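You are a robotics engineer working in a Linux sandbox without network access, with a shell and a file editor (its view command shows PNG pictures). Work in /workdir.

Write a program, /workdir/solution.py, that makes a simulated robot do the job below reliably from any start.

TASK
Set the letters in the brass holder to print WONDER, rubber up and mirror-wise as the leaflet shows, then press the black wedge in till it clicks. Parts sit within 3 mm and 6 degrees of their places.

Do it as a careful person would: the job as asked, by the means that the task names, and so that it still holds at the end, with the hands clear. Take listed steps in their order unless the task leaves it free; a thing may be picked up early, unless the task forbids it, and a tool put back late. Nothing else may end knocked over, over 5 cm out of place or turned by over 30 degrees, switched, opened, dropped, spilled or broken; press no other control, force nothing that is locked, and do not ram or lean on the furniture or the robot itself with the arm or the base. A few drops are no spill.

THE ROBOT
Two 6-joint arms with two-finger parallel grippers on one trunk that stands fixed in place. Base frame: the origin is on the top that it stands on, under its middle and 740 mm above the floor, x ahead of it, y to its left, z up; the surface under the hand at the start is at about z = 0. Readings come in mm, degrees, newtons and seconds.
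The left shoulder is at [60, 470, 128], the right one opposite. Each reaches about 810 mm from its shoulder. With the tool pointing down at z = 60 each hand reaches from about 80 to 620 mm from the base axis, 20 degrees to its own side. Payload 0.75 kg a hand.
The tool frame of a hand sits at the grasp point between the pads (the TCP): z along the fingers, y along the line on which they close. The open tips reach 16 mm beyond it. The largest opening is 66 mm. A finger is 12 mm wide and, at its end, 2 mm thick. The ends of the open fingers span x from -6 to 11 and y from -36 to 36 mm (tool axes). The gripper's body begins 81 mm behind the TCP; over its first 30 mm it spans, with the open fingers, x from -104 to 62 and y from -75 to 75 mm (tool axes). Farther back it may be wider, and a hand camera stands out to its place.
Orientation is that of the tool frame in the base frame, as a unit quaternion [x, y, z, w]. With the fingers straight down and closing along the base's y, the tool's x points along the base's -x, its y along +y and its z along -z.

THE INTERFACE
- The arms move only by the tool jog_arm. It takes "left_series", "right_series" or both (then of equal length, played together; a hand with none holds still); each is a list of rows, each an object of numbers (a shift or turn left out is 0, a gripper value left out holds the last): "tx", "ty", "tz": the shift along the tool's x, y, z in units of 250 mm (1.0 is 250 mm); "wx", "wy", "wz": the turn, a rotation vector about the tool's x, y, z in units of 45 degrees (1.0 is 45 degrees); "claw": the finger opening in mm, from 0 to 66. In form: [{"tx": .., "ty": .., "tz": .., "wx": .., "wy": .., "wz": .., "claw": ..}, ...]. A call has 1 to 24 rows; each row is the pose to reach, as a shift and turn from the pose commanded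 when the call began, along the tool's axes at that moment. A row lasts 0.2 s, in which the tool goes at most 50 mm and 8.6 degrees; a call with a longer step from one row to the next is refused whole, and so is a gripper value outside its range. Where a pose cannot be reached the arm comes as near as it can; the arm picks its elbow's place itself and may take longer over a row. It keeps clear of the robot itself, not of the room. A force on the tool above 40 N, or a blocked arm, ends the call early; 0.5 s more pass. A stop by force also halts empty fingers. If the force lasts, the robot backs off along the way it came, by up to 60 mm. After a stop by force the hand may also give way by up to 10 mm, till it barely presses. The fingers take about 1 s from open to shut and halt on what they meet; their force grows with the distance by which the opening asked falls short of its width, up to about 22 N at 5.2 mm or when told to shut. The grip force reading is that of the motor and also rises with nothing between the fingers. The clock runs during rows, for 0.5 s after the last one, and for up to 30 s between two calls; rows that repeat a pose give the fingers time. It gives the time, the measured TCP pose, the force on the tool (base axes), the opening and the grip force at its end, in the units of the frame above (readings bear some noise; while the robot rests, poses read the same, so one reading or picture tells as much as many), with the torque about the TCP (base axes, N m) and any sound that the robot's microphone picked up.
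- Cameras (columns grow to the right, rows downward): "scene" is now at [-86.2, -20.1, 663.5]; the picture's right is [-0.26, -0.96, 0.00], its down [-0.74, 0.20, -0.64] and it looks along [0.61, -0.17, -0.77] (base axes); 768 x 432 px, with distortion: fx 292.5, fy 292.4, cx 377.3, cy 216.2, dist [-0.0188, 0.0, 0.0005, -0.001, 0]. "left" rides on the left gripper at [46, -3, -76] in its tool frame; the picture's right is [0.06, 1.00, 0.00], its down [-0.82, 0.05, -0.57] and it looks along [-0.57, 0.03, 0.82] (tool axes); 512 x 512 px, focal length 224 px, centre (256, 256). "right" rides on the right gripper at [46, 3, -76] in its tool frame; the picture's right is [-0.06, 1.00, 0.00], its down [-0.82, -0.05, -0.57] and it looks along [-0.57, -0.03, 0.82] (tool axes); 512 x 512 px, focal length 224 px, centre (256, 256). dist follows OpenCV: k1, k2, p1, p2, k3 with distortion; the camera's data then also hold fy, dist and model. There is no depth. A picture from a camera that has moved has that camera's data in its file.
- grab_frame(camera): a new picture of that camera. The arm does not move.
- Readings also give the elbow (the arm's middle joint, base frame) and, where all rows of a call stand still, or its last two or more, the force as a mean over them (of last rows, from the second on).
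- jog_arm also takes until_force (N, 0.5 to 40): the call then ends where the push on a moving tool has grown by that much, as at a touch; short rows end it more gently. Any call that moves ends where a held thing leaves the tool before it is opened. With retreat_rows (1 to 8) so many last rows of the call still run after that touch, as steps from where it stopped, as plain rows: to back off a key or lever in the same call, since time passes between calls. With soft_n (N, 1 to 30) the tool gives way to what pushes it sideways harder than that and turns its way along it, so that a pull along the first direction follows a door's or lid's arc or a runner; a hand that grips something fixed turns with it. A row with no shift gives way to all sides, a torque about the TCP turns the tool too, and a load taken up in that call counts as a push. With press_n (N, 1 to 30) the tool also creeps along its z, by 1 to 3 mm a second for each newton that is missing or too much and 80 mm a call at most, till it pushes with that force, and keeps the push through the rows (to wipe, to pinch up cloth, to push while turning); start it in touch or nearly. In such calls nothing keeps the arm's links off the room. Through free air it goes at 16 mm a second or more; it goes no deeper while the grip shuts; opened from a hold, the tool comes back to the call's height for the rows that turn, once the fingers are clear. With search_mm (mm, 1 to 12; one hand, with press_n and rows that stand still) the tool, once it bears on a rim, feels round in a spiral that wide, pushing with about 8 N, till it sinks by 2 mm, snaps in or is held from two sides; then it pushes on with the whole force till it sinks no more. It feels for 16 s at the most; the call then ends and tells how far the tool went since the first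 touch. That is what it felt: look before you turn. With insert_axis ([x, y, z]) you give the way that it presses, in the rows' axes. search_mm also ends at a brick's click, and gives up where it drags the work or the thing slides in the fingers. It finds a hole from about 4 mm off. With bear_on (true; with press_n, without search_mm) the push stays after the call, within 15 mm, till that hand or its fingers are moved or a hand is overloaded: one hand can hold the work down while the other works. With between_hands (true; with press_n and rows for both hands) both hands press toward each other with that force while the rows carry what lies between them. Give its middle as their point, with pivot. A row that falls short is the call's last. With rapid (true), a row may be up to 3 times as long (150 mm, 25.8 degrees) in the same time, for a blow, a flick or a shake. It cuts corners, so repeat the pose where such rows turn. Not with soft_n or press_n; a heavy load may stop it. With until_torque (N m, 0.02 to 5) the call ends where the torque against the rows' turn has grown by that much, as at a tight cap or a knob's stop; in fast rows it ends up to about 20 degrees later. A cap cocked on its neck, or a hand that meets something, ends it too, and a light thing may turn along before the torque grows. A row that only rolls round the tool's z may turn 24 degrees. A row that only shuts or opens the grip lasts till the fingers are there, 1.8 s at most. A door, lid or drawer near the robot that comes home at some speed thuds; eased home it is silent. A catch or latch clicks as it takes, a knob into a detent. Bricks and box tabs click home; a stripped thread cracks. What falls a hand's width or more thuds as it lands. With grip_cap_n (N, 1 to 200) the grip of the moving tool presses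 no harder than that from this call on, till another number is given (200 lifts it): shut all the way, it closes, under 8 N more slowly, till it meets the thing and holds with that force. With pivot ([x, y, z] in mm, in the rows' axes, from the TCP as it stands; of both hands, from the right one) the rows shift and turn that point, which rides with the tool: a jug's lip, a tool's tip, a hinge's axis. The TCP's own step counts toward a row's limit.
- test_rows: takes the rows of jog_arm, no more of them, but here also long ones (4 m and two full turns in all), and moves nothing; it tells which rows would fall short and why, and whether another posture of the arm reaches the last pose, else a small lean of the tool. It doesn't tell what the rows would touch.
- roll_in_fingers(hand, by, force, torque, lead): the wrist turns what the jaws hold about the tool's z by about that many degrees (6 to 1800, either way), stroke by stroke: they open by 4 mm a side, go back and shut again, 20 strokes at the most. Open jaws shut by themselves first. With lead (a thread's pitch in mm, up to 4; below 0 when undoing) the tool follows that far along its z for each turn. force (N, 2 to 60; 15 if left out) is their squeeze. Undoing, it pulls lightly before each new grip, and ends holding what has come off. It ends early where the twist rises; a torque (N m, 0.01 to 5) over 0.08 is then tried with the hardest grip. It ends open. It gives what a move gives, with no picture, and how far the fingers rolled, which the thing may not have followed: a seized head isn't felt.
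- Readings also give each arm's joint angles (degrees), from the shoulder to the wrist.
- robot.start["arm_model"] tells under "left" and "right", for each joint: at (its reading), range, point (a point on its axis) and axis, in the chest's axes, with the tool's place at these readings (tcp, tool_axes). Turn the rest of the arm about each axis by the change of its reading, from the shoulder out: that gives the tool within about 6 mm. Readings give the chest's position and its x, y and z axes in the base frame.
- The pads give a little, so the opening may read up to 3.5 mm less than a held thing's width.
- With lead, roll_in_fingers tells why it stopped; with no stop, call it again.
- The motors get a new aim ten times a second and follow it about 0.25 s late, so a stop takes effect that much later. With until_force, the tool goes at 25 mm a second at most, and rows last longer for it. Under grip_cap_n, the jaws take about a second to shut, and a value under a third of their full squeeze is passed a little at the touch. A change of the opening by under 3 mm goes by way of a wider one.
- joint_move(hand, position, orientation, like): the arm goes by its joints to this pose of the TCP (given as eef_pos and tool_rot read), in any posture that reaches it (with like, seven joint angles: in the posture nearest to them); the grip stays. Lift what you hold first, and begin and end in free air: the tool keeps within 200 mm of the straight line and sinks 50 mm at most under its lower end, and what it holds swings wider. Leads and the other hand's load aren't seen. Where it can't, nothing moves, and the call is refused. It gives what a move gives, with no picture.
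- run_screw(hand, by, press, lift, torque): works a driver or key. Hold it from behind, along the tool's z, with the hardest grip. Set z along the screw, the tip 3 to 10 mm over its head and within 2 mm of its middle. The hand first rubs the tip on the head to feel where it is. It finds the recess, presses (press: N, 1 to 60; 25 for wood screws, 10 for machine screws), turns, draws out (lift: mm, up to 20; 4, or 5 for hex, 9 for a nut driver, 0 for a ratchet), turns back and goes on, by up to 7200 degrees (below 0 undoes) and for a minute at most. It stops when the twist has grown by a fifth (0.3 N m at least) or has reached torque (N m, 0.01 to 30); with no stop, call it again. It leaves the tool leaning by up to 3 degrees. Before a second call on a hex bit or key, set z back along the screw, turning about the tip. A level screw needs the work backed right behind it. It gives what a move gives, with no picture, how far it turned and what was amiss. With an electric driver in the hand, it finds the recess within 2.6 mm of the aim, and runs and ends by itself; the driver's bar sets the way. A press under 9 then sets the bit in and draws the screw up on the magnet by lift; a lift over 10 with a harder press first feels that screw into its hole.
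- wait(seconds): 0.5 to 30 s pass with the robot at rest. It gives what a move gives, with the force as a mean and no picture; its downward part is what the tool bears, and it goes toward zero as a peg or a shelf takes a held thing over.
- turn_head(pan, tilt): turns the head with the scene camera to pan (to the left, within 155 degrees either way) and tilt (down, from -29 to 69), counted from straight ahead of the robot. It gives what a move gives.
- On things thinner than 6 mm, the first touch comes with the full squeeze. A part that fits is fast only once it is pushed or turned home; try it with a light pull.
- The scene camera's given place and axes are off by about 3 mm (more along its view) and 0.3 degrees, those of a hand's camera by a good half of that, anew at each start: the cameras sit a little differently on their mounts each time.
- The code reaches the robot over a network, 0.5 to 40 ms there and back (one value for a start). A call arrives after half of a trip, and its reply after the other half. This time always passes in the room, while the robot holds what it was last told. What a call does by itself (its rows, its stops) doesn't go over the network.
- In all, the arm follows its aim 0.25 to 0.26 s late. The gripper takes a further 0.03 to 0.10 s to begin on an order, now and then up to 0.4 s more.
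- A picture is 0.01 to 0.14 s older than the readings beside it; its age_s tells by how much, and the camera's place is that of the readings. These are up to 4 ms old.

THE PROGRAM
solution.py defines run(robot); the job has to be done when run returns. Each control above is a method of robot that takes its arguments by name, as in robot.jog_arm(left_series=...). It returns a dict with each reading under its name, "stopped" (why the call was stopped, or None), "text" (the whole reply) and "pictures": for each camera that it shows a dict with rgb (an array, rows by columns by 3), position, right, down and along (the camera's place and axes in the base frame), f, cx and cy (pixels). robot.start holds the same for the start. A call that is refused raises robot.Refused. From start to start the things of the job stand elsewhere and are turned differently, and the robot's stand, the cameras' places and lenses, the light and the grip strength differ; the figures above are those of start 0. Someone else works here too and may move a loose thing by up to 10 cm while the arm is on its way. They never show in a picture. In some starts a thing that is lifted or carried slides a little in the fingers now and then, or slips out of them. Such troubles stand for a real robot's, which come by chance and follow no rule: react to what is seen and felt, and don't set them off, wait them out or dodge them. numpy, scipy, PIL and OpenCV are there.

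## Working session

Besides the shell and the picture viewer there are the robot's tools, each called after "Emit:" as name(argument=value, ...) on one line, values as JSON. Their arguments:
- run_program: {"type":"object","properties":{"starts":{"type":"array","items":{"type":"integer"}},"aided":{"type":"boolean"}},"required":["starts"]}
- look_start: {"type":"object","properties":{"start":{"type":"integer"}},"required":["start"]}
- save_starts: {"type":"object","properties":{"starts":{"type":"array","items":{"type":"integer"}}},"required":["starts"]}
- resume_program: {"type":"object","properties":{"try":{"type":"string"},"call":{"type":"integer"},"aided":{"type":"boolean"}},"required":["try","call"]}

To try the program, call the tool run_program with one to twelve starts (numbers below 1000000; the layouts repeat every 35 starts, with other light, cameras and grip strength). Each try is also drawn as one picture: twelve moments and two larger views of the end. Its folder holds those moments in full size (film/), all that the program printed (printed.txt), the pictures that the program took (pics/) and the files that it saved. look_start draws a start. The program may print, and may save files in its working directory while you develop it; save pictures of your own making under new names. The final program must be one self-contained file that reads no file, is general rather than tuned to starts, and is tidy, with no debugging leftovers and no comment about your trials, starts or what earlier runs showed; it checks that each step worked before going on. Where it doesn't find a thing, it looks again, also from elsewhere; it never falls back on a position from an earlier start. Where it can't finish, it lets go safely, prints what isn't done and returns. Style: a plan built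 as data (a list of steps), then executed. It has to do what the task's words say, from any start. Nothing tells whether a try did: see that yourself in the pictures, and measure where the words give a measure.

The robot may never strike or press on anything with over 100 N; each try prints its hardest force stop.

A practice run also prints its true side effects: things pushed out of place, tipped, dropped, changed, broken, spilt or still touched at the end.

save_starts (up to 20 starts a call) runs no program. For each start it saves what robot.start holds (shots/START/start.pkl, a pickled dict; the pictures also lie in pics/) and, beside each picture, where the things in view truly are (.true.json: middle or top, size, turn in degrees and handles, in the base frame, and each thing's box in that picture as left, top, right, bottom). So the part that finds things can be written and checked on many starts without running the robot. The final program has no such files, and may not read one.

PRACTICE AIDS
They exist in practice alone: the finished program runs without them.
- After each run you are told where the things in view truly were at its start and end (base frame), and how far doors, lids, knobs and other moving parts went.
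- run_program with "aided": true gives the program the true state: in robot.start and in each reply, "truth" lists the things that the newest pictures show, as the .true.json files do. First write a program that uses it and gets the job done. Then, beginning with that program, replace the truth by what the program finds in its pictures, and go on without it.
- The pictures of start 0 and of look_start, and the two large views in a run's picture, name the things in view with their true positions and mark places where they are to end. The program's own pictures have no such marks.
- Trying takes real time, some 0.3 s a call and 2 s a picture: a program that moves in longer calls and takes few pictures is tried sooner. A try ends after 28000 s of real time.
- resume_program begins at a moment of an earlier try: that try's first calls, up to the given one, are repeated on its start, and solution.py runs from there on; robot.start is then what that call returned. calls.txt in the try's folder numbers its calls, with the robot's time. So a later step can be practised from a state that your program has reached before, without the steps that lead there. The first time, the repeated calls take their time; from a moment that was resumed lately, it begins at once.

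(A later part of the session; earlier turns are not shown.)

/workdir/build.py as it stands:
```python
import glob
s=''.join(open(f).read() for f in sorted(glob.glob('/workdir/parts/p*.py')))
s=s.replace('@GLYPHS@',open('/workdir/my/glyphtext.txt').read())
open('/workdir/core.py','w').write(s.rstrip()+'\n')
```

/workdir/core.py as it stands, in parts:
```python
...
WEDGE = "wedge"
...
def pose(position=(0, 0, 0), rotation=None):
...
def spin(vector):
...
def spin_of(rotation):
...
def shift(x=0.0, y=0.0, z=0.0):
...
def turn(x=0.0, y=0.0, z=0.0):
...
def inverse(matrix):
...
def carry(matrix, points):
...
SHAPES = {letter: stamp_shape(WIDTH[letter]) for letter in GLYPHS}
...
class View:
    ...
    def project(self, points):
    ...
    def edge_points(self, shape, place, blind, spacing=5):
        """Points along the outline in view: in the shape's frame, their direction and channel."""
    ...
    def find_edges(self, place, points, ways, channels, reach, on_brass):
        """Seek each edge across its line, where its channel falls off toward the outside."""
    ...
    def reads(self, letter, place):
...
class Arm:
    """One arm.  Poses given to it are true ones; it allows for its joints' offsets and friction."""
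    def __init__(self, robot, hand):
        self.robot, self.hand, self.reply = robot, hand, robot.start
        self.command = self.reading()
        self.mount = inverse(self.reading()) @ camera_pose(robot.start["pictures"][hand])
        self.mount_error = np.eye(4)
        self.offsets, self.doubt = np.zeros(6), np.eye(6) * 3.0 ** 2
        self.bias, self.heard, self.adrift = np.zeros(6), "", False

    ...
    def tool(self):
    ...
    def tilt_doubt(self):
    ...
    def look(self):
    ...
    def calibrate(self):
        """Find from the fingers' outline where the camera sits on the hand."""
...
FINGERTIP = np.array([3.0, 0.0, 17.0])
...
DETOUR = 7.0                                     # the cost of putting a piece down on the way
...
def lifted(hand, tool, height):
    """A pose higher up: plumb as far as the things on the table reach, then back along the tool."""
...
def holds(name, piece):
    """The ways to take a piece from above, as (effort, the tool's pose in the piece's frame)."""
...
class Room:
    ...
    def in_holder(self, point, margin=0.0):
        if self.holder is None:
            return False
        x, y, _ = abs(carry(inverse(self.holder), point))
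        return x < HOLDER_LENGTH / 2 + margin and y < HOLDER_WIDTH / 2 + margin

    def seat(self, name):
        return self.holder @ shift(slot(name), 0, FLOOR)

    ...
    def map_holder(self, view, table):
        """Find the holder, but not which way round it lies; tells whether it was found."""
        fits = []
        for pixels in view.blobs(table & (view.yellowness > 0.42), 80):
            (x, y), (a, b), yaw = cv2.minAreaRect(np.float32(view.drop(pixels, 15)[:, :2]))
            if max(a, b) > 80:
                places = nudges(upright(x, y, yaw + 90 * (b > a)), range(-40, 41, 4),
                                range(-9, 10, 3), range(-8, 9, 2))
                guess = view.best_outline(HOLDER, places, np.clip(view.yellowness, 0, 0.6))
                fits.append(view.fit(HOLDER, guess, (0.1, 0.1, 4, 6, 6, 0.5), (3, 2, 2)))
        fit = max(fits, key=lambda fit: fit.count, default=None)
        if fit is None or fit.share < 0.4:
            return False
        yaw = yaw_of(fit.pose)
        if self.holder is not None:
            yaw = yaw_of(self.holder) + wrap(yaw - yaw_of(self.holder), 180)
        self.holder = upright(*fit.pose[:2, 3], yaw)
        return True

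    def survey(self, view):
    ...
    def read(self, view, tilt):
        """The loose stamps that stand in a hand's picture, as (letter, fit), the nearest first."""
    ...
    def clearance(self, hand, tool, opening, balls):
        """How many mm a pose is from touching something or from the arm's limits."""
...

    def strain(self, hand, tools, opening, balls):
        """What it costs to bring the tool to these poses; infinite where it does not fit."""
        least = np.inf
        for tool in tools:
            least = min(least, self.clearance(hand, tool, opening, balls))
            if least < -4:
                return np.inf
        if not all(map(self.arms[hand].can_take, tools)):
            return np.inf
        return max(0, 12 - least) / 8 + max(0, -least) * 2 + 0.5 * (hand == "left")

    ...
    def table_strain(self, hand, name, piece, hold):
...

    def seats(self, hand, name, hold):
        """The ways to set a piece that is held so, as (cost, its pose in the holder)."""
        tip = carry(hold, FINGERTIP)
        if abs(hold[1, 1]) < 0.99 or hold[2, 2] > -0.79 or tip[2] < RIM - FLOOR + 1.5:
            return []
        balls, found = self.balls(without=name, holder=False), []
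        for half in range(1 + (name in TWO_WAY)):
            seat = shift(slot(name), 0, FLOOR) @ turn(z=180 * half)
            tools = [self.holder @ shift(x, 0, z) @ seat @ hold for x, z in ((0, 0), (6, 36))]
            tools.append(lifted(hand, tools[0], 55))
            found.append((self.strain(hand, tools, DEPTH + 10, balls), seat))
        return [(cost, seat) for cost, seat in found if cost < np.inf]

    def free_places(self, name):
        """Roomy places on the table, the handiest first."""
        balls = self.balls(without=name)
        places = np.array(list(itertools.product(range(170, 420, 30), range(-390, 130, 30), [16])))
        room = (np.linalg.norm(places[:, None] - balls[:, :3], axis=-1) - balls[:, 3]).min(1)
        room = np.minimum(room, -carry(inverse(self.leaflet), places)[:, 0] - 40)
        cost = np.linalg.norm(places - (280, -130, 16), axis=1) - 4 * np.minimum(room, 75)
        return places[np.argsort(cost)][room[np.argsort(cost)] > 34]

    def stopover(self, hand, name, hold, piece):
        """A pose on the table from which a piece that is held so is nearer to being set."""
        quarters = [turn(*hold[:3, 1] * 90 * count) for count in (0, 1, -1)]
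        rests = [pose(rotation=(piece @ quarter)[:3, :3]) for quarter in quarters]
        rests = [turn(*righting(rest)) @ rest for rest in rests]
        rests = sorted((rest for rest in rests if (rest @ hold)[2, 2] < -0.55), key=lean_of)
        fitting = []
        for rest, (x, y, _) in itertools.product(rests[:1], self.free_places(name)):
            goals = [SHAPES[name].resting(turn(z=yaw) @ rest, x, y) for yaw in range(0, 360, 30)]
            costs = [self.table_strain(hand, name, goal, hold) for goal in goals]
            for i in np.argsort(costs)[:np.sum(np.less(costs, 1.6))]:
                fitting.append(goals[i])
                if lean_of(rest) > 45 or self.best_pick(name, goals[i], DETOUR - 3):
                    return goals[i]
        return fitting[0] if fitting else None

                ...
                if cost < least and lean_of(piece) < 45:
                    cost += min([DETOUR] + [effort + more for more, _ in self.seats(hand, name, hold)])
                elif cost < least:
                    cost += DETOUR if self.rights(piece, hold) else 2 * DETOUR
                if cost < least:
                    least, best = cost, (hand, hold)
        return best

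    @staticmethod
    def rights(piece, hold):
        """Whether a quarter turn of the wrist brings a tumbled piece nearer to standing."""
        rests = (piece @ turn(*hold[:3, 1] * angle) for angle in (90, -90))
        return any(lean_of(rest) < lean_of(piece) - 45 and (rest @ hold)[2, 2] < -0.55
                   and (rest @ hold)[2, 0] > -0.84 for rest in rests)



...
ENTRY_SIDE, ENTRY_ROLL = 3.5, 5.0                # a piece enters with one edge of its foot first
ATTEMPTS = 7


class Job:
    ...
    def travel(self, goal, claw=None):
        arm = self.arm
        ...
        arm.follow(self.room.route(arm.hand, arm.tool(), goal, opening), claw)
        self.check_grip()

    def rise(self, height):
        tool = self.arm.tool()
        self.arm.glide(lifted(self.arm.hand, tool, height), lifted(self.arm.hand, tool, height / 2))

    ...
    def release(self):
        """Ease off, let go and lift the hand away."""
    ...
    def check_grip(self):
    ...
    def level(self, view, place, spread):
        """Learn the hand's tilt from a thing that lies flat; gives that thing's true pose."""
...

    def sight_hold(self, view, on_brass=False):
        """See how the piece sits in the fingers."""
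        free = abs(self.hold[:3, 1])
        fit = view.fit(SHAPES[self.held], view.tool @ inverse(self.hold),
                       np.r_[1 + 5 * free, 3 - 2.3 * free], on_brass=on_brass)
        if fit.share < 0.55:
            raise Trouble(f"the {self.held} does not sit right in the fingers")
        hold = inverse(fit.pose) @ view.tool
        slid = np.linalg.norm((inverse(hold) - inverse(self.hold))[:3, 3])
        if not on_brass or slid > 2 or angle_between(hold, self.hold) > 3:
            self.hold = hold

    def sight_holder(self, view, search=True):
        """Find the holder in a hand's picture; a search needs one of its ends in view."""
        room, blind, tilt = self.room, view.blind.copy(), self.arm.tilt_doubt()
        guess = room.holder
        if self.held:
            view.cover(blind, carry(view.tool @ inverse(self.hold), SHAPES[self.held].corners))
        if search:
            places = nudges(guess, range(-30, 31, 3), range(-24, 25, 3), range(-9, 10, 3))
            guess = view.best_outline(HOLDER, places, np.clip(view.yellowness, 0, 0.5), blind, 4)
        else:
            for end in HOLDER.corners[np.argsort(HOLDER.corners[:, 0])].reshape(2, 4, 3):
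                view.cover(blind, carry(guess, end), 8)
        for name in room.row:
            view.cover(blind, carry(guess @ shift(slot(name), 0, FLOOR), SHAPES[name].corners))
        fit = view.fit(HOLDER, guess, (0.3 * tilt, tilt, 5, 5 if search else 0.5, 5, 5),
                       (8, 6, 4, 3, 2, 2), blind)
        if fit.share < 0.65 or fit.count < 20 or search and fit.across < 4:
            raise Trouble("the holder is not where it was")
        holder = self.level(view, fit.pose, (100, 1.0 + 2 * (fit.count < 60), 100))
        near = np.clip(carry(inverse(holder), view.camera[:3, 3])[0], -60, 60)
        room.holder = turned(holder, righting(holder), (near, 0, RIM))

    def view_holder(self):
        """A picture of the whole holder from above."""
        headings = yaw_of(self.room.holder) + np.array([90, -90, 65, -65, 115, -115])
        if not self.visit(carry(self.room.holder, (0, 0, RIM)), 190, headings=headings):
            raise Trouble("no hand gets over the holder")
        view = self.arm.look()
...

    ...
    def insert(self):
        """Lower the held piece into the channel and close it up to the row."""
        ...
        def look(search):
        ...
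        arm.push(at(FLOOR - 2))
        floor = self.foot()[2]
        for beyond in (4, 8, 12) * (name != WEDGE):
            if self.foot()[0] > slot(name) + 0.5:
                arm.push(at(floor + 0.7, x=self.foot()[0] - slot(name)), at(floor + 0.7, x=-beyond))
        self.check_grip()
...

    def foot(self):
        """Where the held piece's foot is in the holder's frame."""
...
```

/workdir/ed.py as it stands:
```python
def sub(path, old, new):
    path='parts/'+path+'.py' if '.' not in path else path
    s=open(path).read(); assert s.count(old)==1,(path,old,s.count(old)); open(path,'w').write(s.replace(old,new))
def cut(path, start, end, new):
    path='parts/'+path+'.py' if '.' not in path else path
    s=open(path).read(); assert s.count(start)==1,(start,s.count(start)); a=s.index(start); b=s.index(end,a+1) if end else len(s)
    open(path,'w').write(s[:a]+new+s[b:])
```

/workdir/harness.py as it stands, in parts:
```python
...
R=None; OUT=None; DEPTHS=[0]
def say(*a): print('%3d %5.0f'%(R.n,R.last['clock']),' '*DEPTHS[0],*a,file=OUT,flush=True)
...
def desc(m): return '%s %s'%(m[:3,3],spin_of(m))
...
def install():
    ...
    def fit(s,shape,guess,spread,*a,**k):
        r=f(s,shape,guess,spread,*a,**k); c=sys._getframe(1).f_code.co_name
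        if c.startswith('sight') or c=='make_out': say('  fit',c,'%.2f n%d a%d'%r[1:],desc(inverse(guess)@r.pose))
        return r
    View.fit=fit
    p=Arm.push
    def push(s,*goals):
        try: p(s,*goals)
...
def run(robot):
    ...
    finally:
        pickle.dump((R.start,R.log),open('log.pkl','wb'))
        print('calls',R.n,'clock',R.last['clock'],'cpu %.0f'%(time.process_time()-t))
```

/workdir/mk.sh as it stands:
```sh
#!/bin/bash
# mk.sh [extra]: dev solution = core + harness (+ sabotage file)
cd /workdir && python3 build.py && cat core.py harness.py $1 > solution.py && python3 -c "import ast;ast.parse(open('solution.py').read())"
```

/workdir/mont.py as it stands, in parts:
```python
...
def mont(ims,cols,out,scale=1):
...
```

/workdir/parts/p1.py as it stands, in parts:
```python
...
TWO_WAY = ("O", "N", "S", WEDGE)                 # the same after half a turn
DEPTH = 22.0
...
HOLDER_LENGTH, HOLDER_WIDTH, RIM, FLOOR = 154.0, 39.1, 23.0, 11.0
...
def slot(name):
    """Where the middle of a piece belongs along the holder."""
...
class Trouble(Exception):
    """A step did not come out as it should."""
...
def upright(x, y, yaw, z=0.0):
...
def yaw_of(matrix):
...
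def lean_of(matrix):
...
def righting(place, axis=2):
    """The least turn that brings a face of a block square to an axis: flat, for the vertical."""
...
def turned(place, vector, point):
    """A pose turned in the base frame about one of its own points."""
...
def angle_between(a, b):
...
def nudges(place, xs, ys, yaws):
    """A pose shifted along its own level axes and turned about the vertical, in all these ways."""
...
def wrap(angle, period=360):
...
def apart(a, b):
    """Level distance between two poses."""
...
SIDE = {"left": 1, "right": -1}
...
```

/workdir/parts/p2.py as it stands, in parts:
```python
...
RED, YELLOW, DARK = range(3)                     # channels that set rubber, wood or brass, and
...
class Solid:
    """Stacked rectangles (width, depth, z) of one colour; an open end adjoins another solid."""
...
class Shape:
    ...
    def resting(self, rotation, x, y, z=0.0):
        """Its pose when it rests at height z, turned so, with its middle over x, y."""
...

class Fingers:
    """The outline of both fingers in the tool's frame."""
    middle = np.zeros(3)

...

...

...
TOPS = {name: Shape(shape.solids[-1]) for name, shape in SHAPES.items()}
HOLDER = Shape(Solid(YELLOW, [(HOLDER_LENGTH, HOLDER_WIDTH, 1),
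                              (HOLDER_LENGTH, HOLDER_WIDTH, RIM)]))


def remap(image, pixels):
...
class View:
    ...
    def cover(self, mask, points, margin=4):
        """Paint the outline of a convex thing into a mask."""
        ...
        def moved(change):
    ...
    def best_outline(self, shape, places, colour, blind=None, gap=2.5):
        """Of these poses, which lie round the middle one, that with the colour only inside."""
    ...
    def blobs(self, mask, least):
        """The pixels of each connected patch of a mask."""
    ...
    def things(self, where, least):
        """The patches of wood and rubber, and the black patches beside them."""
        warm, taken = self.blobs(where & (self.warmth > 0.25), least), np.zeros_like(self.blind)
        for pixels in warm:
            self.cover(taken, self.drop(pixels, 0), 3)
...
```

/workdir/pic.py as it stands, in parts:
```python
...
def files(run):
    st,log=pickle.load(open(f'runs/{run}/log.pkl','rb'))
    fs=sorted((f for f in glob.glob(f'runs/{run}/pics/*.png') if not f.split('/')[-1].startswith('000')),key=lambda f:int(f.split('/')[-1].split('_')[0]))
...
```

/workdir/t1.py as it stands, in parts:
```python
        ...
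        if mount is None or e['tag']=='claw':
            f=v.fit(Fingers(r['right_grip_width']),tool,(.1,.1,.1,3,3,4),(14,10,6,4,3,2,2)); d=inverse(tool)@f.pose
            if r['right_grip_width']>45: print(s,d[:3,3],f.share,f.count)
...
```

View /workdir/my/m1.png

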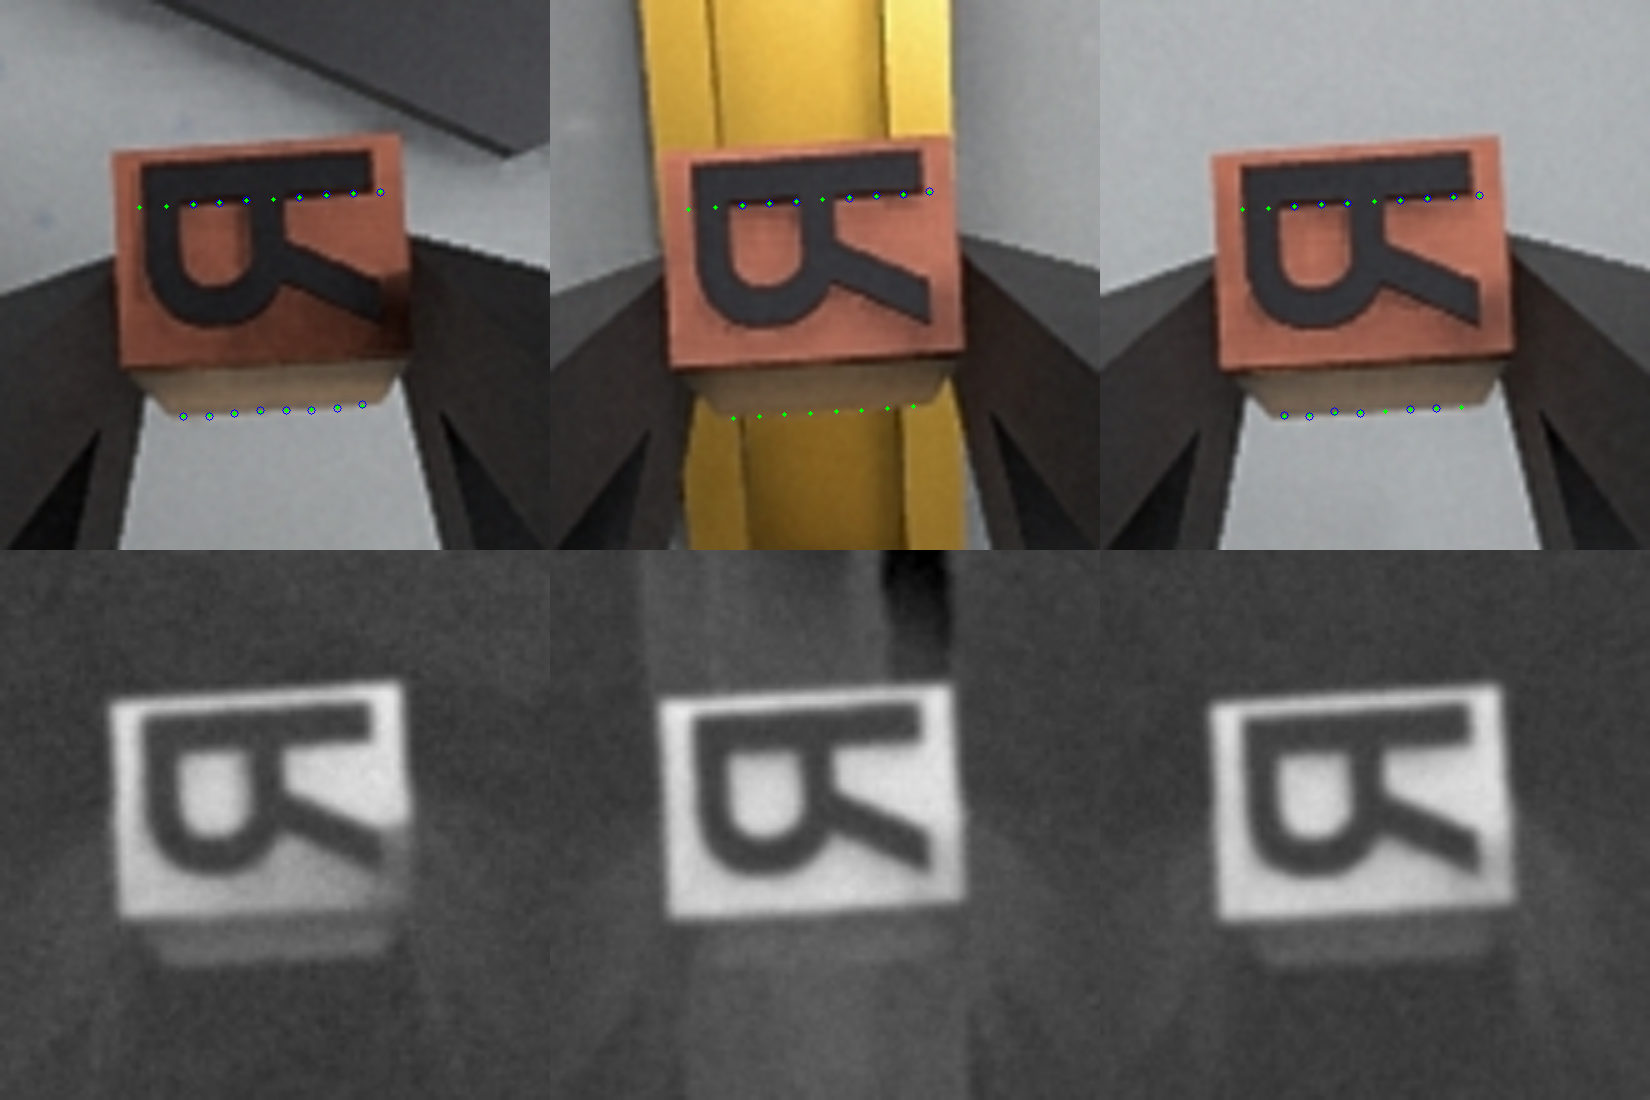

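```bash
cd /workdir && cat > /tmp/d2.py <<'E'
import sys,pickle,re,time; sys.path.insert(0,'/workdir')
from core import *
np.set_printoptions(suppress=True,precision=1)
import json,cv2
from pic import files
run=sys.argv[1]
F=files(run)
st,log=pickle.load(open(f'runs/{run}/log.pkl','rb'))
def load(n):
    f=F[n]; j=json.load(open(f.replace('.png','.json'))); j['rgb']=cv2.imread(f)[...,::-1].copy(); return j
class Rb:
    start=st
    def grab_frame(s,camera): return {'pictures':{camera:s.p}}
r=Rb(); arm=Arm(r,'right')
first=[n for n in F if 'right' in F[n]][0]
r.p=load(first); print(arm.calibrate())
lines=open(f'runs/{run}/res.txt').read().splitlines()
ims=[]
for i,l in enumerate(lines):
    if 'fit sight_hold ' not in l: continue
    n=int(l.split()[0])
    if 'pick ->' in lines[i+1]:
        m=re.search(r'pick -> (\w+) right w ([\d.]+) hold \[(.*?)\] \[(.*?)\]',lines[i+1]); name=m[1]; hold=pose(np.float64(m[3].split()),spin(np.float64(m[4].split())))
    brass='sight_holder' in lines[i+1] or '!!' in lines[i+1]
    r.p=load(n); arm.reply=dict(arm.reply); arm.reply['right_grip_width']=21.0
    v=arm.look(); free=abs(hold[:3,1]); g=v.tool@inverse(hold); clear=np.zeros_like(v.blind)
    t=time.time(); res=[]
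    for k,(x,z,p) in enumerate(sorted(itertools.product((0,4,-4,8,-8),(0,6),(0,16,-16)),key=lambda a:abs(a[0])+a[1]/2+abs(a[2])/4)):
        g2=v.tool@shift(x,0,z+12)@turn(y=p)@shift(z=-12)@inverse(hold)
        fit=v.fit(SHAPES[name],g2,np.r_[1+7*free,4-3*free],blind=clear,on_brass=brass); res.append(fit)
        if fit.share>0.85: break
    fit=max(res,key=lambda f:f.share)
    d=inverse(g)@fit.pose
    print(n,name,'brass' if brass else '     ',l.split()[4],'->','%.2f'%res[0].share,'%.2f n%d'%fit[1:3],len(res),d[:3,3],spin_of(d),'%.2f'%v.reads(name,fit.pose) if name!=WEDGE else '','%.1fs'%(time.time()-t))
    if len(res)>1 or name==WEDGE:
        im=cv2.resize(r.p['rgb'][150:280,200:310,::-1],None,fx=3,fy=3,interpolation=cv2.INTER_CUBIC)
        pts,ways,ch=v.edge_points(SHAPES[name],fit.pose,clear); e,o,c=v.find_edges(fit.pose,pts,ways,ch,2,brass)
        for p,q,k,h in zip(v.project(carry(fit.pose,pts)),e,c,ch):
            cv2.circle(im,tuple(np.int32((p-(200,150)+.5)*3)),2,(0,255,0) if k and np.linalg.norm(p-q)<1 else (0,0,255),-1)
        cv2.putText(im,str(n),(5,20),0,0.7,(255,0,0),2); ims.append(im)
from mont import mont
mont(ims[:15],5,'my/m1.png',1)
E
python3 /tmp/d2.py 016_start0; python3 /tmp/d2.py 016_start4
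```

```text
True
155 R       0.83 -> 0.68 0.91 n39 8 [-2.9 -0.   2.9] [-0.1 14.4 -0.1] 0.72 0.1s
160 R brass 0.39 -> 0.50 0.95 n41 5 [-3.1  0.2  3.1] [ 0.3 15.   0.1] 0.75 0.0s
165 R brass 0.39 -> 0.50 0.98 n42 5 [-3.1  0.1  3. ] [ 0.2 15.  -0.1] 0.77 0.0s
170 R brass 0.39 -> 0.58 0.95 n41 8 [-3.2  0.2  2.8] [ 0.4 15.  -0. ] 0.77 0.1s
175 R brass 0.39 -> 0.50 0.95 n41 2 [-3.2  0.3  2.8] [ 0.4 15.1 -0.1] 0.77 0.0s
180 R brass 0.39 -> 0.60 0.95 n41 8 [-3.2  0.2  2.9] [ 0.3 15.  -0.1] 0.76 0.1s
185 R brass 0.39 -> 0.50 0.95 n41 2 [-3.3  0.2  2.7] [ 0.3 15.1 -0.1] 0.76 0.0s
190 R brass 0.33 -> 0.50 0.95 n41 8 [-3.3  0.3  2.8] [ 0.5 15.1 -0. ] 0.77 0.1s
192 R       0.72 -> 0.56 0.95 n41 2 [-3.1  0.1  2.7] [ 0.2 14.7 -0. ] 0.76 0.0s
True
19 R       0.93 -> 0.96 0.96 n43 1 [ 0.   0.2 -0. ] [ 0.3 -0.   0. ] 0.67 0.0s
21 R brass 1.00 -> 1.00 1.00 n45 1 [ 0.3  0.1 -0.6] [ 0.4 -0.1  0.2] 0.81 0.0s
25 R brass 0.93 -> 0.93 0.93 n43 1 [-0.2  0.  -0. ] [ 0.2  0.4 -0.2] 0.79 0.0s
45 E       1.00 -> 1.00 1.00 n45 1 [0.1 0.1 0.3] [0.2 0.1 0.1] 0.85 0.0s
47 E brass 1.00 -> 1.00 1.00 n45 1 [0.4 0.  0.6] [ 0.1 -0.2 -0.2] 0.91 0.0s
51 E brass 0.78 -> 0.82 0.82 n37 30 [1.3 0.1 2. ] [ 0.3 -0.7 -0.2] 0.88 0.2s
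58 E       1.00 -> 0.93 0.93 n42 1 [0.1 0.1 0.1] [ 0.5 -0.1 -0.1] 0.82 0.0s
72 E       1.00 -> 0.91 0.91 n41 1 [0.1 0.  0.4] [0.2 0.1 0.1] 0.82 0.0s
75 E brass 0.96 -> 0.96 0.96 n43 1 [1.2 0.2 2. ] [ 0.5 -0.6  0. ] 0.88 0.0s
77 E       1.00 -> 1.00 1.00 n45 1 [0.4 0.  1.1] [0.  0.1 0.1] 0.89 0.0s
92 E       1.00 -> 1.00 1.00 n45 1 [ 0.2 -0.   0.5] [ 0.4  0.2 -0.1] 0.89 0.0s
94 E brass 0.96 -> 0.91 0.91 n41 1 [ 1.  -0.   1.4] [ 0.6 -0.4 -0. ] 0.88 0.0s
97 E brass 0.81 -> 0.87 0.87 n39 1 [ 0.9 -0.2  1.1] [-0.  -0.6 -0. ] 0.90 0.0s
120 D       0.90 -> 0.87 0.87 n41 1 [0.2 0.  0.5] [0.1 0.1 0. ] 0.81 0.0s
123 D brass 0.90 -> 0.94 0.94 n46 1 [0.9 0.2 1.5] [ 0.4 -0.7  0.1] 0.84 0.0s
126 D brass 0.68 -> 0.78 0.78 n38 30 [ 1.  -0.2  1.6] [-0.3 -0.7 -0.1] 0.86 0.2s
148 N       0.77 -> 0.79 0.80 n39 30 [-0.6 -0.1  1.7] [ 0.2 -0.4 -0.1] 0.81 0.2s
150 N brass 0.74 -> 0.84 0.84 n41 30 [-1.2 -0.4  2. ] [-0.6  0.5 -0.1] 0.89 0.2s
155 N brass 0.65 -> 0.71 0.73 n36 30 [-1.3 -0.2  2.1] [-0.2  0.6 -0.1] 0.88 0.2s
167 N brass 0.77 -> 0.86 0.86 n42 1 [-1.2 -0.3  2. ] [-0.3  0.6 -0.1] 0.88 0.0s
171 N brass 0.61 -> 0.76 0.76 n37 30 [-1.3 -0.1  2. ] [ 0.   0.7 -0.2] 0.89 0.2s
196 O       1.00 -> 1.00 1.00 n49 1 [-0.  -0.1  0.2] [-0.1 -0.1 -0.2] 0.89 0.0s
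1396 O       1.00 -> 0.96 0.96 n47 1 [-0.1  0.1  0.3] [ 0.6 -0.  -0.3] 0.88 0.0s
1412 O       1.00 -> 0.98 0.98 n49 1 [-0.1 -0.   0.4] [-0.  -0.1 -0.1] 0.87 0.0s
2779 O       1.00 -> 0.96 0.96 n49 1 [-0.1  0.1  0.4] [ 0.3 -0.2 -0.4] 0.88 0.0s
2793 O       1.00 -> 1.00 1.00 n50 1 [ 0.  -0.   0.2] [ 0.1 -0.2  0.1] 0.89 0.0s
2795 O       1.00 -> 1.00 1.00 n50 1 [ 0.  -0.   0.2] [ 0.1 -0.1 -0. ] 0.89 0.0s
2810 O       1.00 -> 1.00 1.00 n49 1 [-0.1 -0.1  0.5] [ 0.1 -0.2 -0.1] 0.86 0.0s
2812 O brass 0.94 -> 0.94 0.94 n46 1 [-0.1  0.2  0. ] [ 0.7 -0.1  0.3] 0.87 0.0s
2817 O brass 0.71 -> 0.79 0.79 n41 30 [-1.8  0.3  1.2] [0.8 2.3 0.1] 0.88 0.2s
2841 W       1.00 -> 1.00 1.00 n55 1 [-0.  -0.1  0. ] [-0.3 -0.   0.1] 0.76 0.0s
2844 W brass 0.72 -> 0.79 0.79 n44 30 [ 2.2 -0.4  0.4] [-1.  -3.8  0.1] 0.88 0.2s
2846 W       1.00 -> 1.00 1.00 n55 1 [ 0.  -0.1 -0.1] [-0.3 -0.4 -0.3] 0.91 0.0s
2863 W       1.00 -> 1.00 1.00 n54 1 [0.1 0.  0.1] [-0.1 -0.  -0. ] 0.91 0.0s
2865 W brass 0.74 -> 0.73 0.79 n44 30 [ 0.7 -0.1  0.9] [-0.2 -0.6 -0. ] 0.89 0.2s
2868 W       1.00 -> 0.98 0.98 n53 1 [-0.1  0.  -0. ] [ 0.1  0.1 -0.1] 0.74 0.0s
2884 W       1.00 -> 0.96 0.96 n53 1 [-0.  -0.1  0. ] [-0.1 -0.   0.1] 0.81 0.0s
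2887 W brass 0.79 -> 0.86 0.86 n48 1 [ 0.8 -0.1  1.1] [-0.2 -0.8 -0.1] 0.89 0.0s
2891 W brass 0.74 -> 0.79 0.79 n45 30 [ 1.7 -0.2  1.3] [-0.4 -2.4 -0.2] 0.92 0.2s
2905 W brass 0.75 -> 0.82 0.84 n47 30 [1.1 0.5 1.5] [ 1.4 -2.1  0.3] 0.88 0.2s
2909 W brass 0.83 -> 0.80 0.80 n45 30 [ 2.8 -0.   1.8] [ 0.3 -4.9 -0.1] 0.91 0.2s
2932 wedge       1.00 -> 0.70 0.70 n23 30 [-0.4  0.1  2.3] [ 0.1 -2.8  0.1]  0.2s
2935 wedge brass 1.00 -> 0.67 0.67 n22 30 [-0.1 -0.   0.8] [ 0.2 -1.3  0.1]  0.2s
2940 wedge brass 0.75 -> 0.52 0.52 n16 30 [-0.1 -0.1  1.2] [ 0.2 -1.8  0. ]  0.2s
```

View /workdir/my/m1.png

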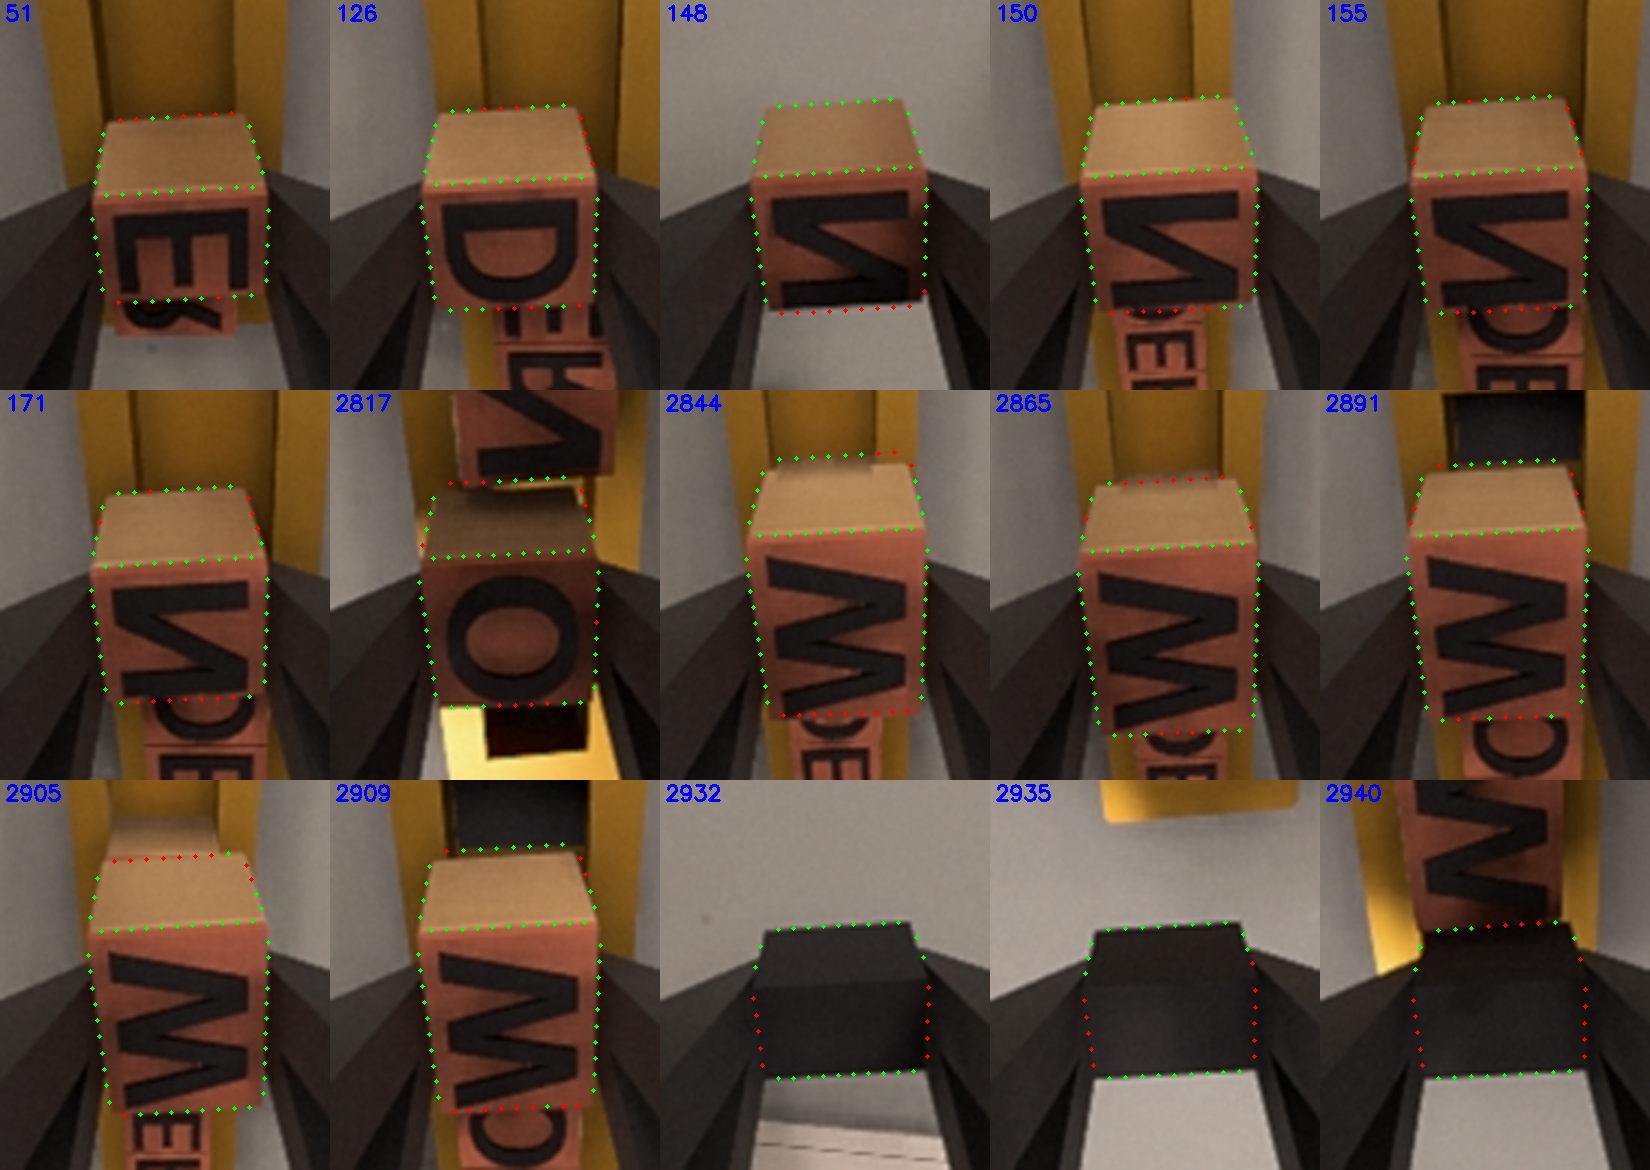

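```bash
cd /workdir && cat > /tmp/e1.py <<'E'
import sys; sys.path.insert(0,'/workdir')
from ed import *
# ---- vision
sub('p2','''HOLDER = Shape(Solid(YELLOW, [(HOLDER_LENGTH, HOLDER_WIDTH, 1),
                              (HOLDER_LENGTH, HOLDER_WIDTH, RIM)]))
''','''HOLDER = Shape(Solid(YELLOW, [(HOLDER_LENGTH, HOLDER_WIDTH, 1),
                              (HOLDER_LENGTH, HOLDER_WIDTH, RIM)]))
HOLDER_SIDES = Lengthwise(*HOLDER.solids)
''')
sub('p2','''class Fingers:
''','''class Lengthwise(Shape):
    """A shape of which only the edges along x count."""

    def outline(self, eye):
        return [(a, b, channel) for a, b, channel in super().outline(eye) if a[0] != b[0]]


class Fingers:
''')
sub('p2','''        warm, taken = self.blobs(where & (self.warmth > 0.25), least), np.zeros_like(self.blind)
''','''        brass = cv2.erode(np.uint8(self.yellowness > 0.5), np.ones((3, 3)))
        where = where & (cv2.dilate(brass, np.ones((9, 9))) == 0)
        warm, taken = self.blobs(where & (self.warmth > 0.25), least), np.zeros_like(self.blind)
''')
# ---- room
sub('p4','''        yaw = yaw_of(fit.pose)
        if self.holder is not None:
            yaw = yaw_of(self.holder) + wrap(yaw - yaw_of(self.holder), 180)
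        self.holder = upright(*fit.pose[:2, 3], yaw)
        return True
''','''        if self.holder is None:
            self.holder = upright(*fit.pose[:2, 3], yaw_of(fit.pose))
        swing = wrap(yaw_of(fit.pose) - yaw_of(self.holder), 180)
        if apart(fit.pose, self.holder) > 12 or abs(swing) > 8:
            self.holder = upright(*fit.pose[:2, 3], yaw_of(self.holder) + swing)
        return True
''')
sub('p4','''    def strain(self, hand, tools, opening, balls):
        """What it costs to bring the tool to these poses; infinite where it does not fit."""
        least = np.inf
        for tool in tools:
            least = min(least, self.clearance(hand, tool, opening, balls))
            if least < -4:
''','''    def strain(self, hand, tools, opening, balls, slack=4):
        """What it costs to bring the tool to these poses; infinite where it does not fit."""
        least = np.inf
        for tool in tools:
            least = min(least, self.clearance(hand, tool, opening, balls))
            if least < -slack:
''')
cut('p4','    def seats(','    def free_places','''    def seats(self, hand, name, hold, slack=8):
        """The ways to set a piece that is held so, as (cost, its pose in the holder)."""
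        tip = carry(hold, FINGERTIP)
        if abs(hold[1, 1]) < 0.99 or hold[2, 2] > -0.79 or tip[2] < RIM - FLOOR + 1.5:
            return []
        balls, found = self.balls(without=name, holder=False), []
        for half in range(1 + (name in TWO_WAY)):
            seat = shift(slot(name), 0, FLOOR) @ turn(z=180 * half)
            tools = [self.holder @ shift(x, 0, z) @ seat @ hold for x, z in ((0, 0), (6, 36))]
            tools.append(lifted(hand, tools[0], 55))
            found.append((self.strain(hand, tools, DEPTH + 10, balls, slack), seat))
        return [(cost, seat) for cost, seat in found if cost < np.inf]

    def setting_cost(self, hand, name, hold):
        return min((cost for cost, _ in self.seats(hand, name, hold, slack=0)), default=np.inf)

''')
cut('p4','    def stopover(','    @staticmethod','''    def best_setters(self, name):
        """The few hands and holds with which a piece is set most easily."""
        ways = []
        for effort, hold in holds(name, np.eye(4)):
            if ways and effort > min(ways)[0] + 1.5:
                break
            costs = ((effort + self.setting_cost(hand, name, hold), hand) for hand in SIDE)
            ways += [(cost, hand, len(ways), hold) for cost, hand in costs if cost < np.inf]
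        return [(hand, hold) for cost, hand, _, hold in ways if cost < min(ways)[0] + 1.5]

    def stopover(self, hand, name, hold, piece):
        """A pose on the table from which a piece that is held so is nearer to being set."""
        quarters = [turn(*hold[:3, 1] * 90 * count) for count in (0, 1, -1)]
        rests = [pose(rotation=(piece @ quarter)[:3, :3]) for quarter in quarters]
        rests = [turn(*righting(rest)) @ rest for rest in rests]
        rests = sorted((rest for rest in rests if (rest @ hold)[2, 2] < -0.55), key=lean_of)
        setters, fitting = self.best_setters(name), []
        for rest, (x, y, _) in itertools.product(rests[:1], self.free_places(name)[:40]):
            goals = [SHAPES[name].resting(turn(z=yaw) @ rest, x, y) for yaw in range(0, 360, 30)]
            costs = [self.table_strain(hand, name, goal, hold) for goal in goals]
            for i in np.argsort(costs)[:np.sum(np.less(costs, 1.6))]:
                fitting.append(goals[i])
                if lean_of(rest) > 45 or any(self.table_strain(other, name, goals[i], way) < 0.6
                                             for other, way in setters):
                    return goals[i]
        return fitting[0] if fitting else None

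    def best_pick(self, name, piece):
        """The hand and the hold that pick a piece up and bring it on at the least cost, if any."""
        least, best = np.inf, None
        for effort, hold in itertools.takewhile(lambda way: way[0] < least, holds(name, piece)):
            for hand in SIDE:
                cost = effort + self.table_strain(hand, name, piece, hold)
                if cost < least and lean_of(piece) < 45:
                    cost += min(DETOUR, effort + self.setting_cost(hand, name, hold))
                elif cost < least:
                    cost += DETOUR if self.rights(piece, hold) else 2 * DETOUR
                if cost < least:
                    least, best = cost, (hand, hold)
        return best

''')
# ---- job
cut('p5','    def sight_hold(','    def view_holder','''    def sight_hold(self, view, on_brass=False):
        """See how the piece sits in the fingers; over brass, only if its top has moved."""
        name, free, fits = self.held, abs(self.hold[:3, 1]), []
        blind, piece = view.blind * (name == WEDGE), inverse(self.hold)
        if on_brass and view.fit(TOPS[name], view.tool @ piece, [0.01] * 6, (2,), blind).share > 0.68:
            return
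        for x, z, pitch in SLIDES:
            guess = view.tool @ shift(x, 0, z + 12) @ turn(y=pitch) @ shift(z=-12) @ piece
            fits.append(view.fit(SHAPES[name], guess, np.r_[1 + 7 * free, 4 - 3 * free],
                                 blind=blind, on_brass=on_brass))
            if fits[-1].share > 0.85:
                break
        fit = max(fits, key=lambda fit: fit.share)
        if fit.share < 0.6:
            raise Trouble(f"the {name} does not sit right in the fingers")
        self.hold = inverse(fit.pose) @ view.tool

    def sight_holder(self, view, search=True):
        """Find the holder in a hand's picture, or without a search, only trim its sides."""
        room, blind, tilt = self.room, view.blind.copy(), self.arm.tilt_doubt()
        guess = room.holder
        if self.held:
            view.cover(blind, carry(view.tool @ inverse(self.hold), SHAPES[self.held].corners))
        if search:
            places = nudges(guess, range(-30, 31, 3), range(-24, 25, 3), range(-9, 10, 3))
            guess = view.best_outline(HOLDER, places, np.clip(view.yellowness, 0, 0.5), blind, 4)
        for name in room.row:
            view.cover(blind, carry(guess @ shift(slot(name), 0, FLOOR), SHAPES[name].corners))
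        spread = (0.3 * tilt, tilt, 5, 5, 5, 5) if search else (0.3 * tilt, tilt, 2, 0.1, 5, 3)
        fit = view.fit(HOLDER if search else HOLDER_SIDES, guess, spread, (8, 6, 4, 3, 2, 2), blind)
        if not search and fit.count < 8 and (fit.share > 0.65 or not fit.count):
            return
        if fit.share < 0.65 or search and (fit.count < 20 or fit.across < 4):
            raise Trouble("the holder is not where it was")
        holder = self.level(view, fit.pose, (100, max(1, 70 / fit.count) ** 2, 100))
        near = np.clip(carry(inverse(holder), view.camera[:3, 3])[0], -60, 60)
        room.holder = turned(holder, righting(holder), (near, 0, RIM))

''')
sub('p5','''ATTEMPTS = 7
''','''SLIDES = sorted(itertools.product((0, 4, -4, 8, -8), (0, 6), (0, 16, -16, 32, -32)),
                key=lambda slide: np.abs(slide) @ (4, 2, 1))     # in the fingers: x, z and pitch
ATTEMPTS = 7
''')
sub('p5','''        floor = self.foot()[2]
        for beyond''','''        floor = self.foot()[2]
        if floor > FLOOR + (7 if name == WEDGE else 4.5):
            raise Trouble(f"the {name} does not go down")
        for beyond''')
sub('p5','''        self.check_grip()
        if self.foot()[2] > FLOOR + (7 if name == WEDGE else 3.5):
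            raise Trouble(f"the {name} does not go down")
        self.release()
''','''        self.check_grip()
        self.release()
''')
sub('harness.py','''        if c.startswith('sight') or c=='make_out': say('  fit',c,'%.2f n%d a%d'%r[1:],desc(inverse(guess)@r.pose))
''','''        if c in('sight_holder','sight_piece') and r.share<0.8 or c=='make_out' and r.share>0.6 and shape is not SHAPES[WEDGE]: say('  fit',c,'%.2f n%d a%d'%r[1:],desc(inverse(guess)@r.pose))
''')
sub('harness.py','''    p=Arm.push
''','''    sh=Job.sight_hold
    def sight_hold(s,v,**k):
        h=s.hold; sh(s,v,**k); d=h@inverse(s.hold)
        if np.linalg.norm(d[:3,3])>1.5 or angle_between(h,s.hold)>2: say('  SLID',desc(d),k)
    Job.sight_hold=sight_hold
    p=Arm.push
''')
sub('harness.py',"log.pkl','wb'))","log.pkl','wb')); R.log=[]")
E
python3 /tmp/e1.py && ./mk.sh
```

```text
(no output)
```

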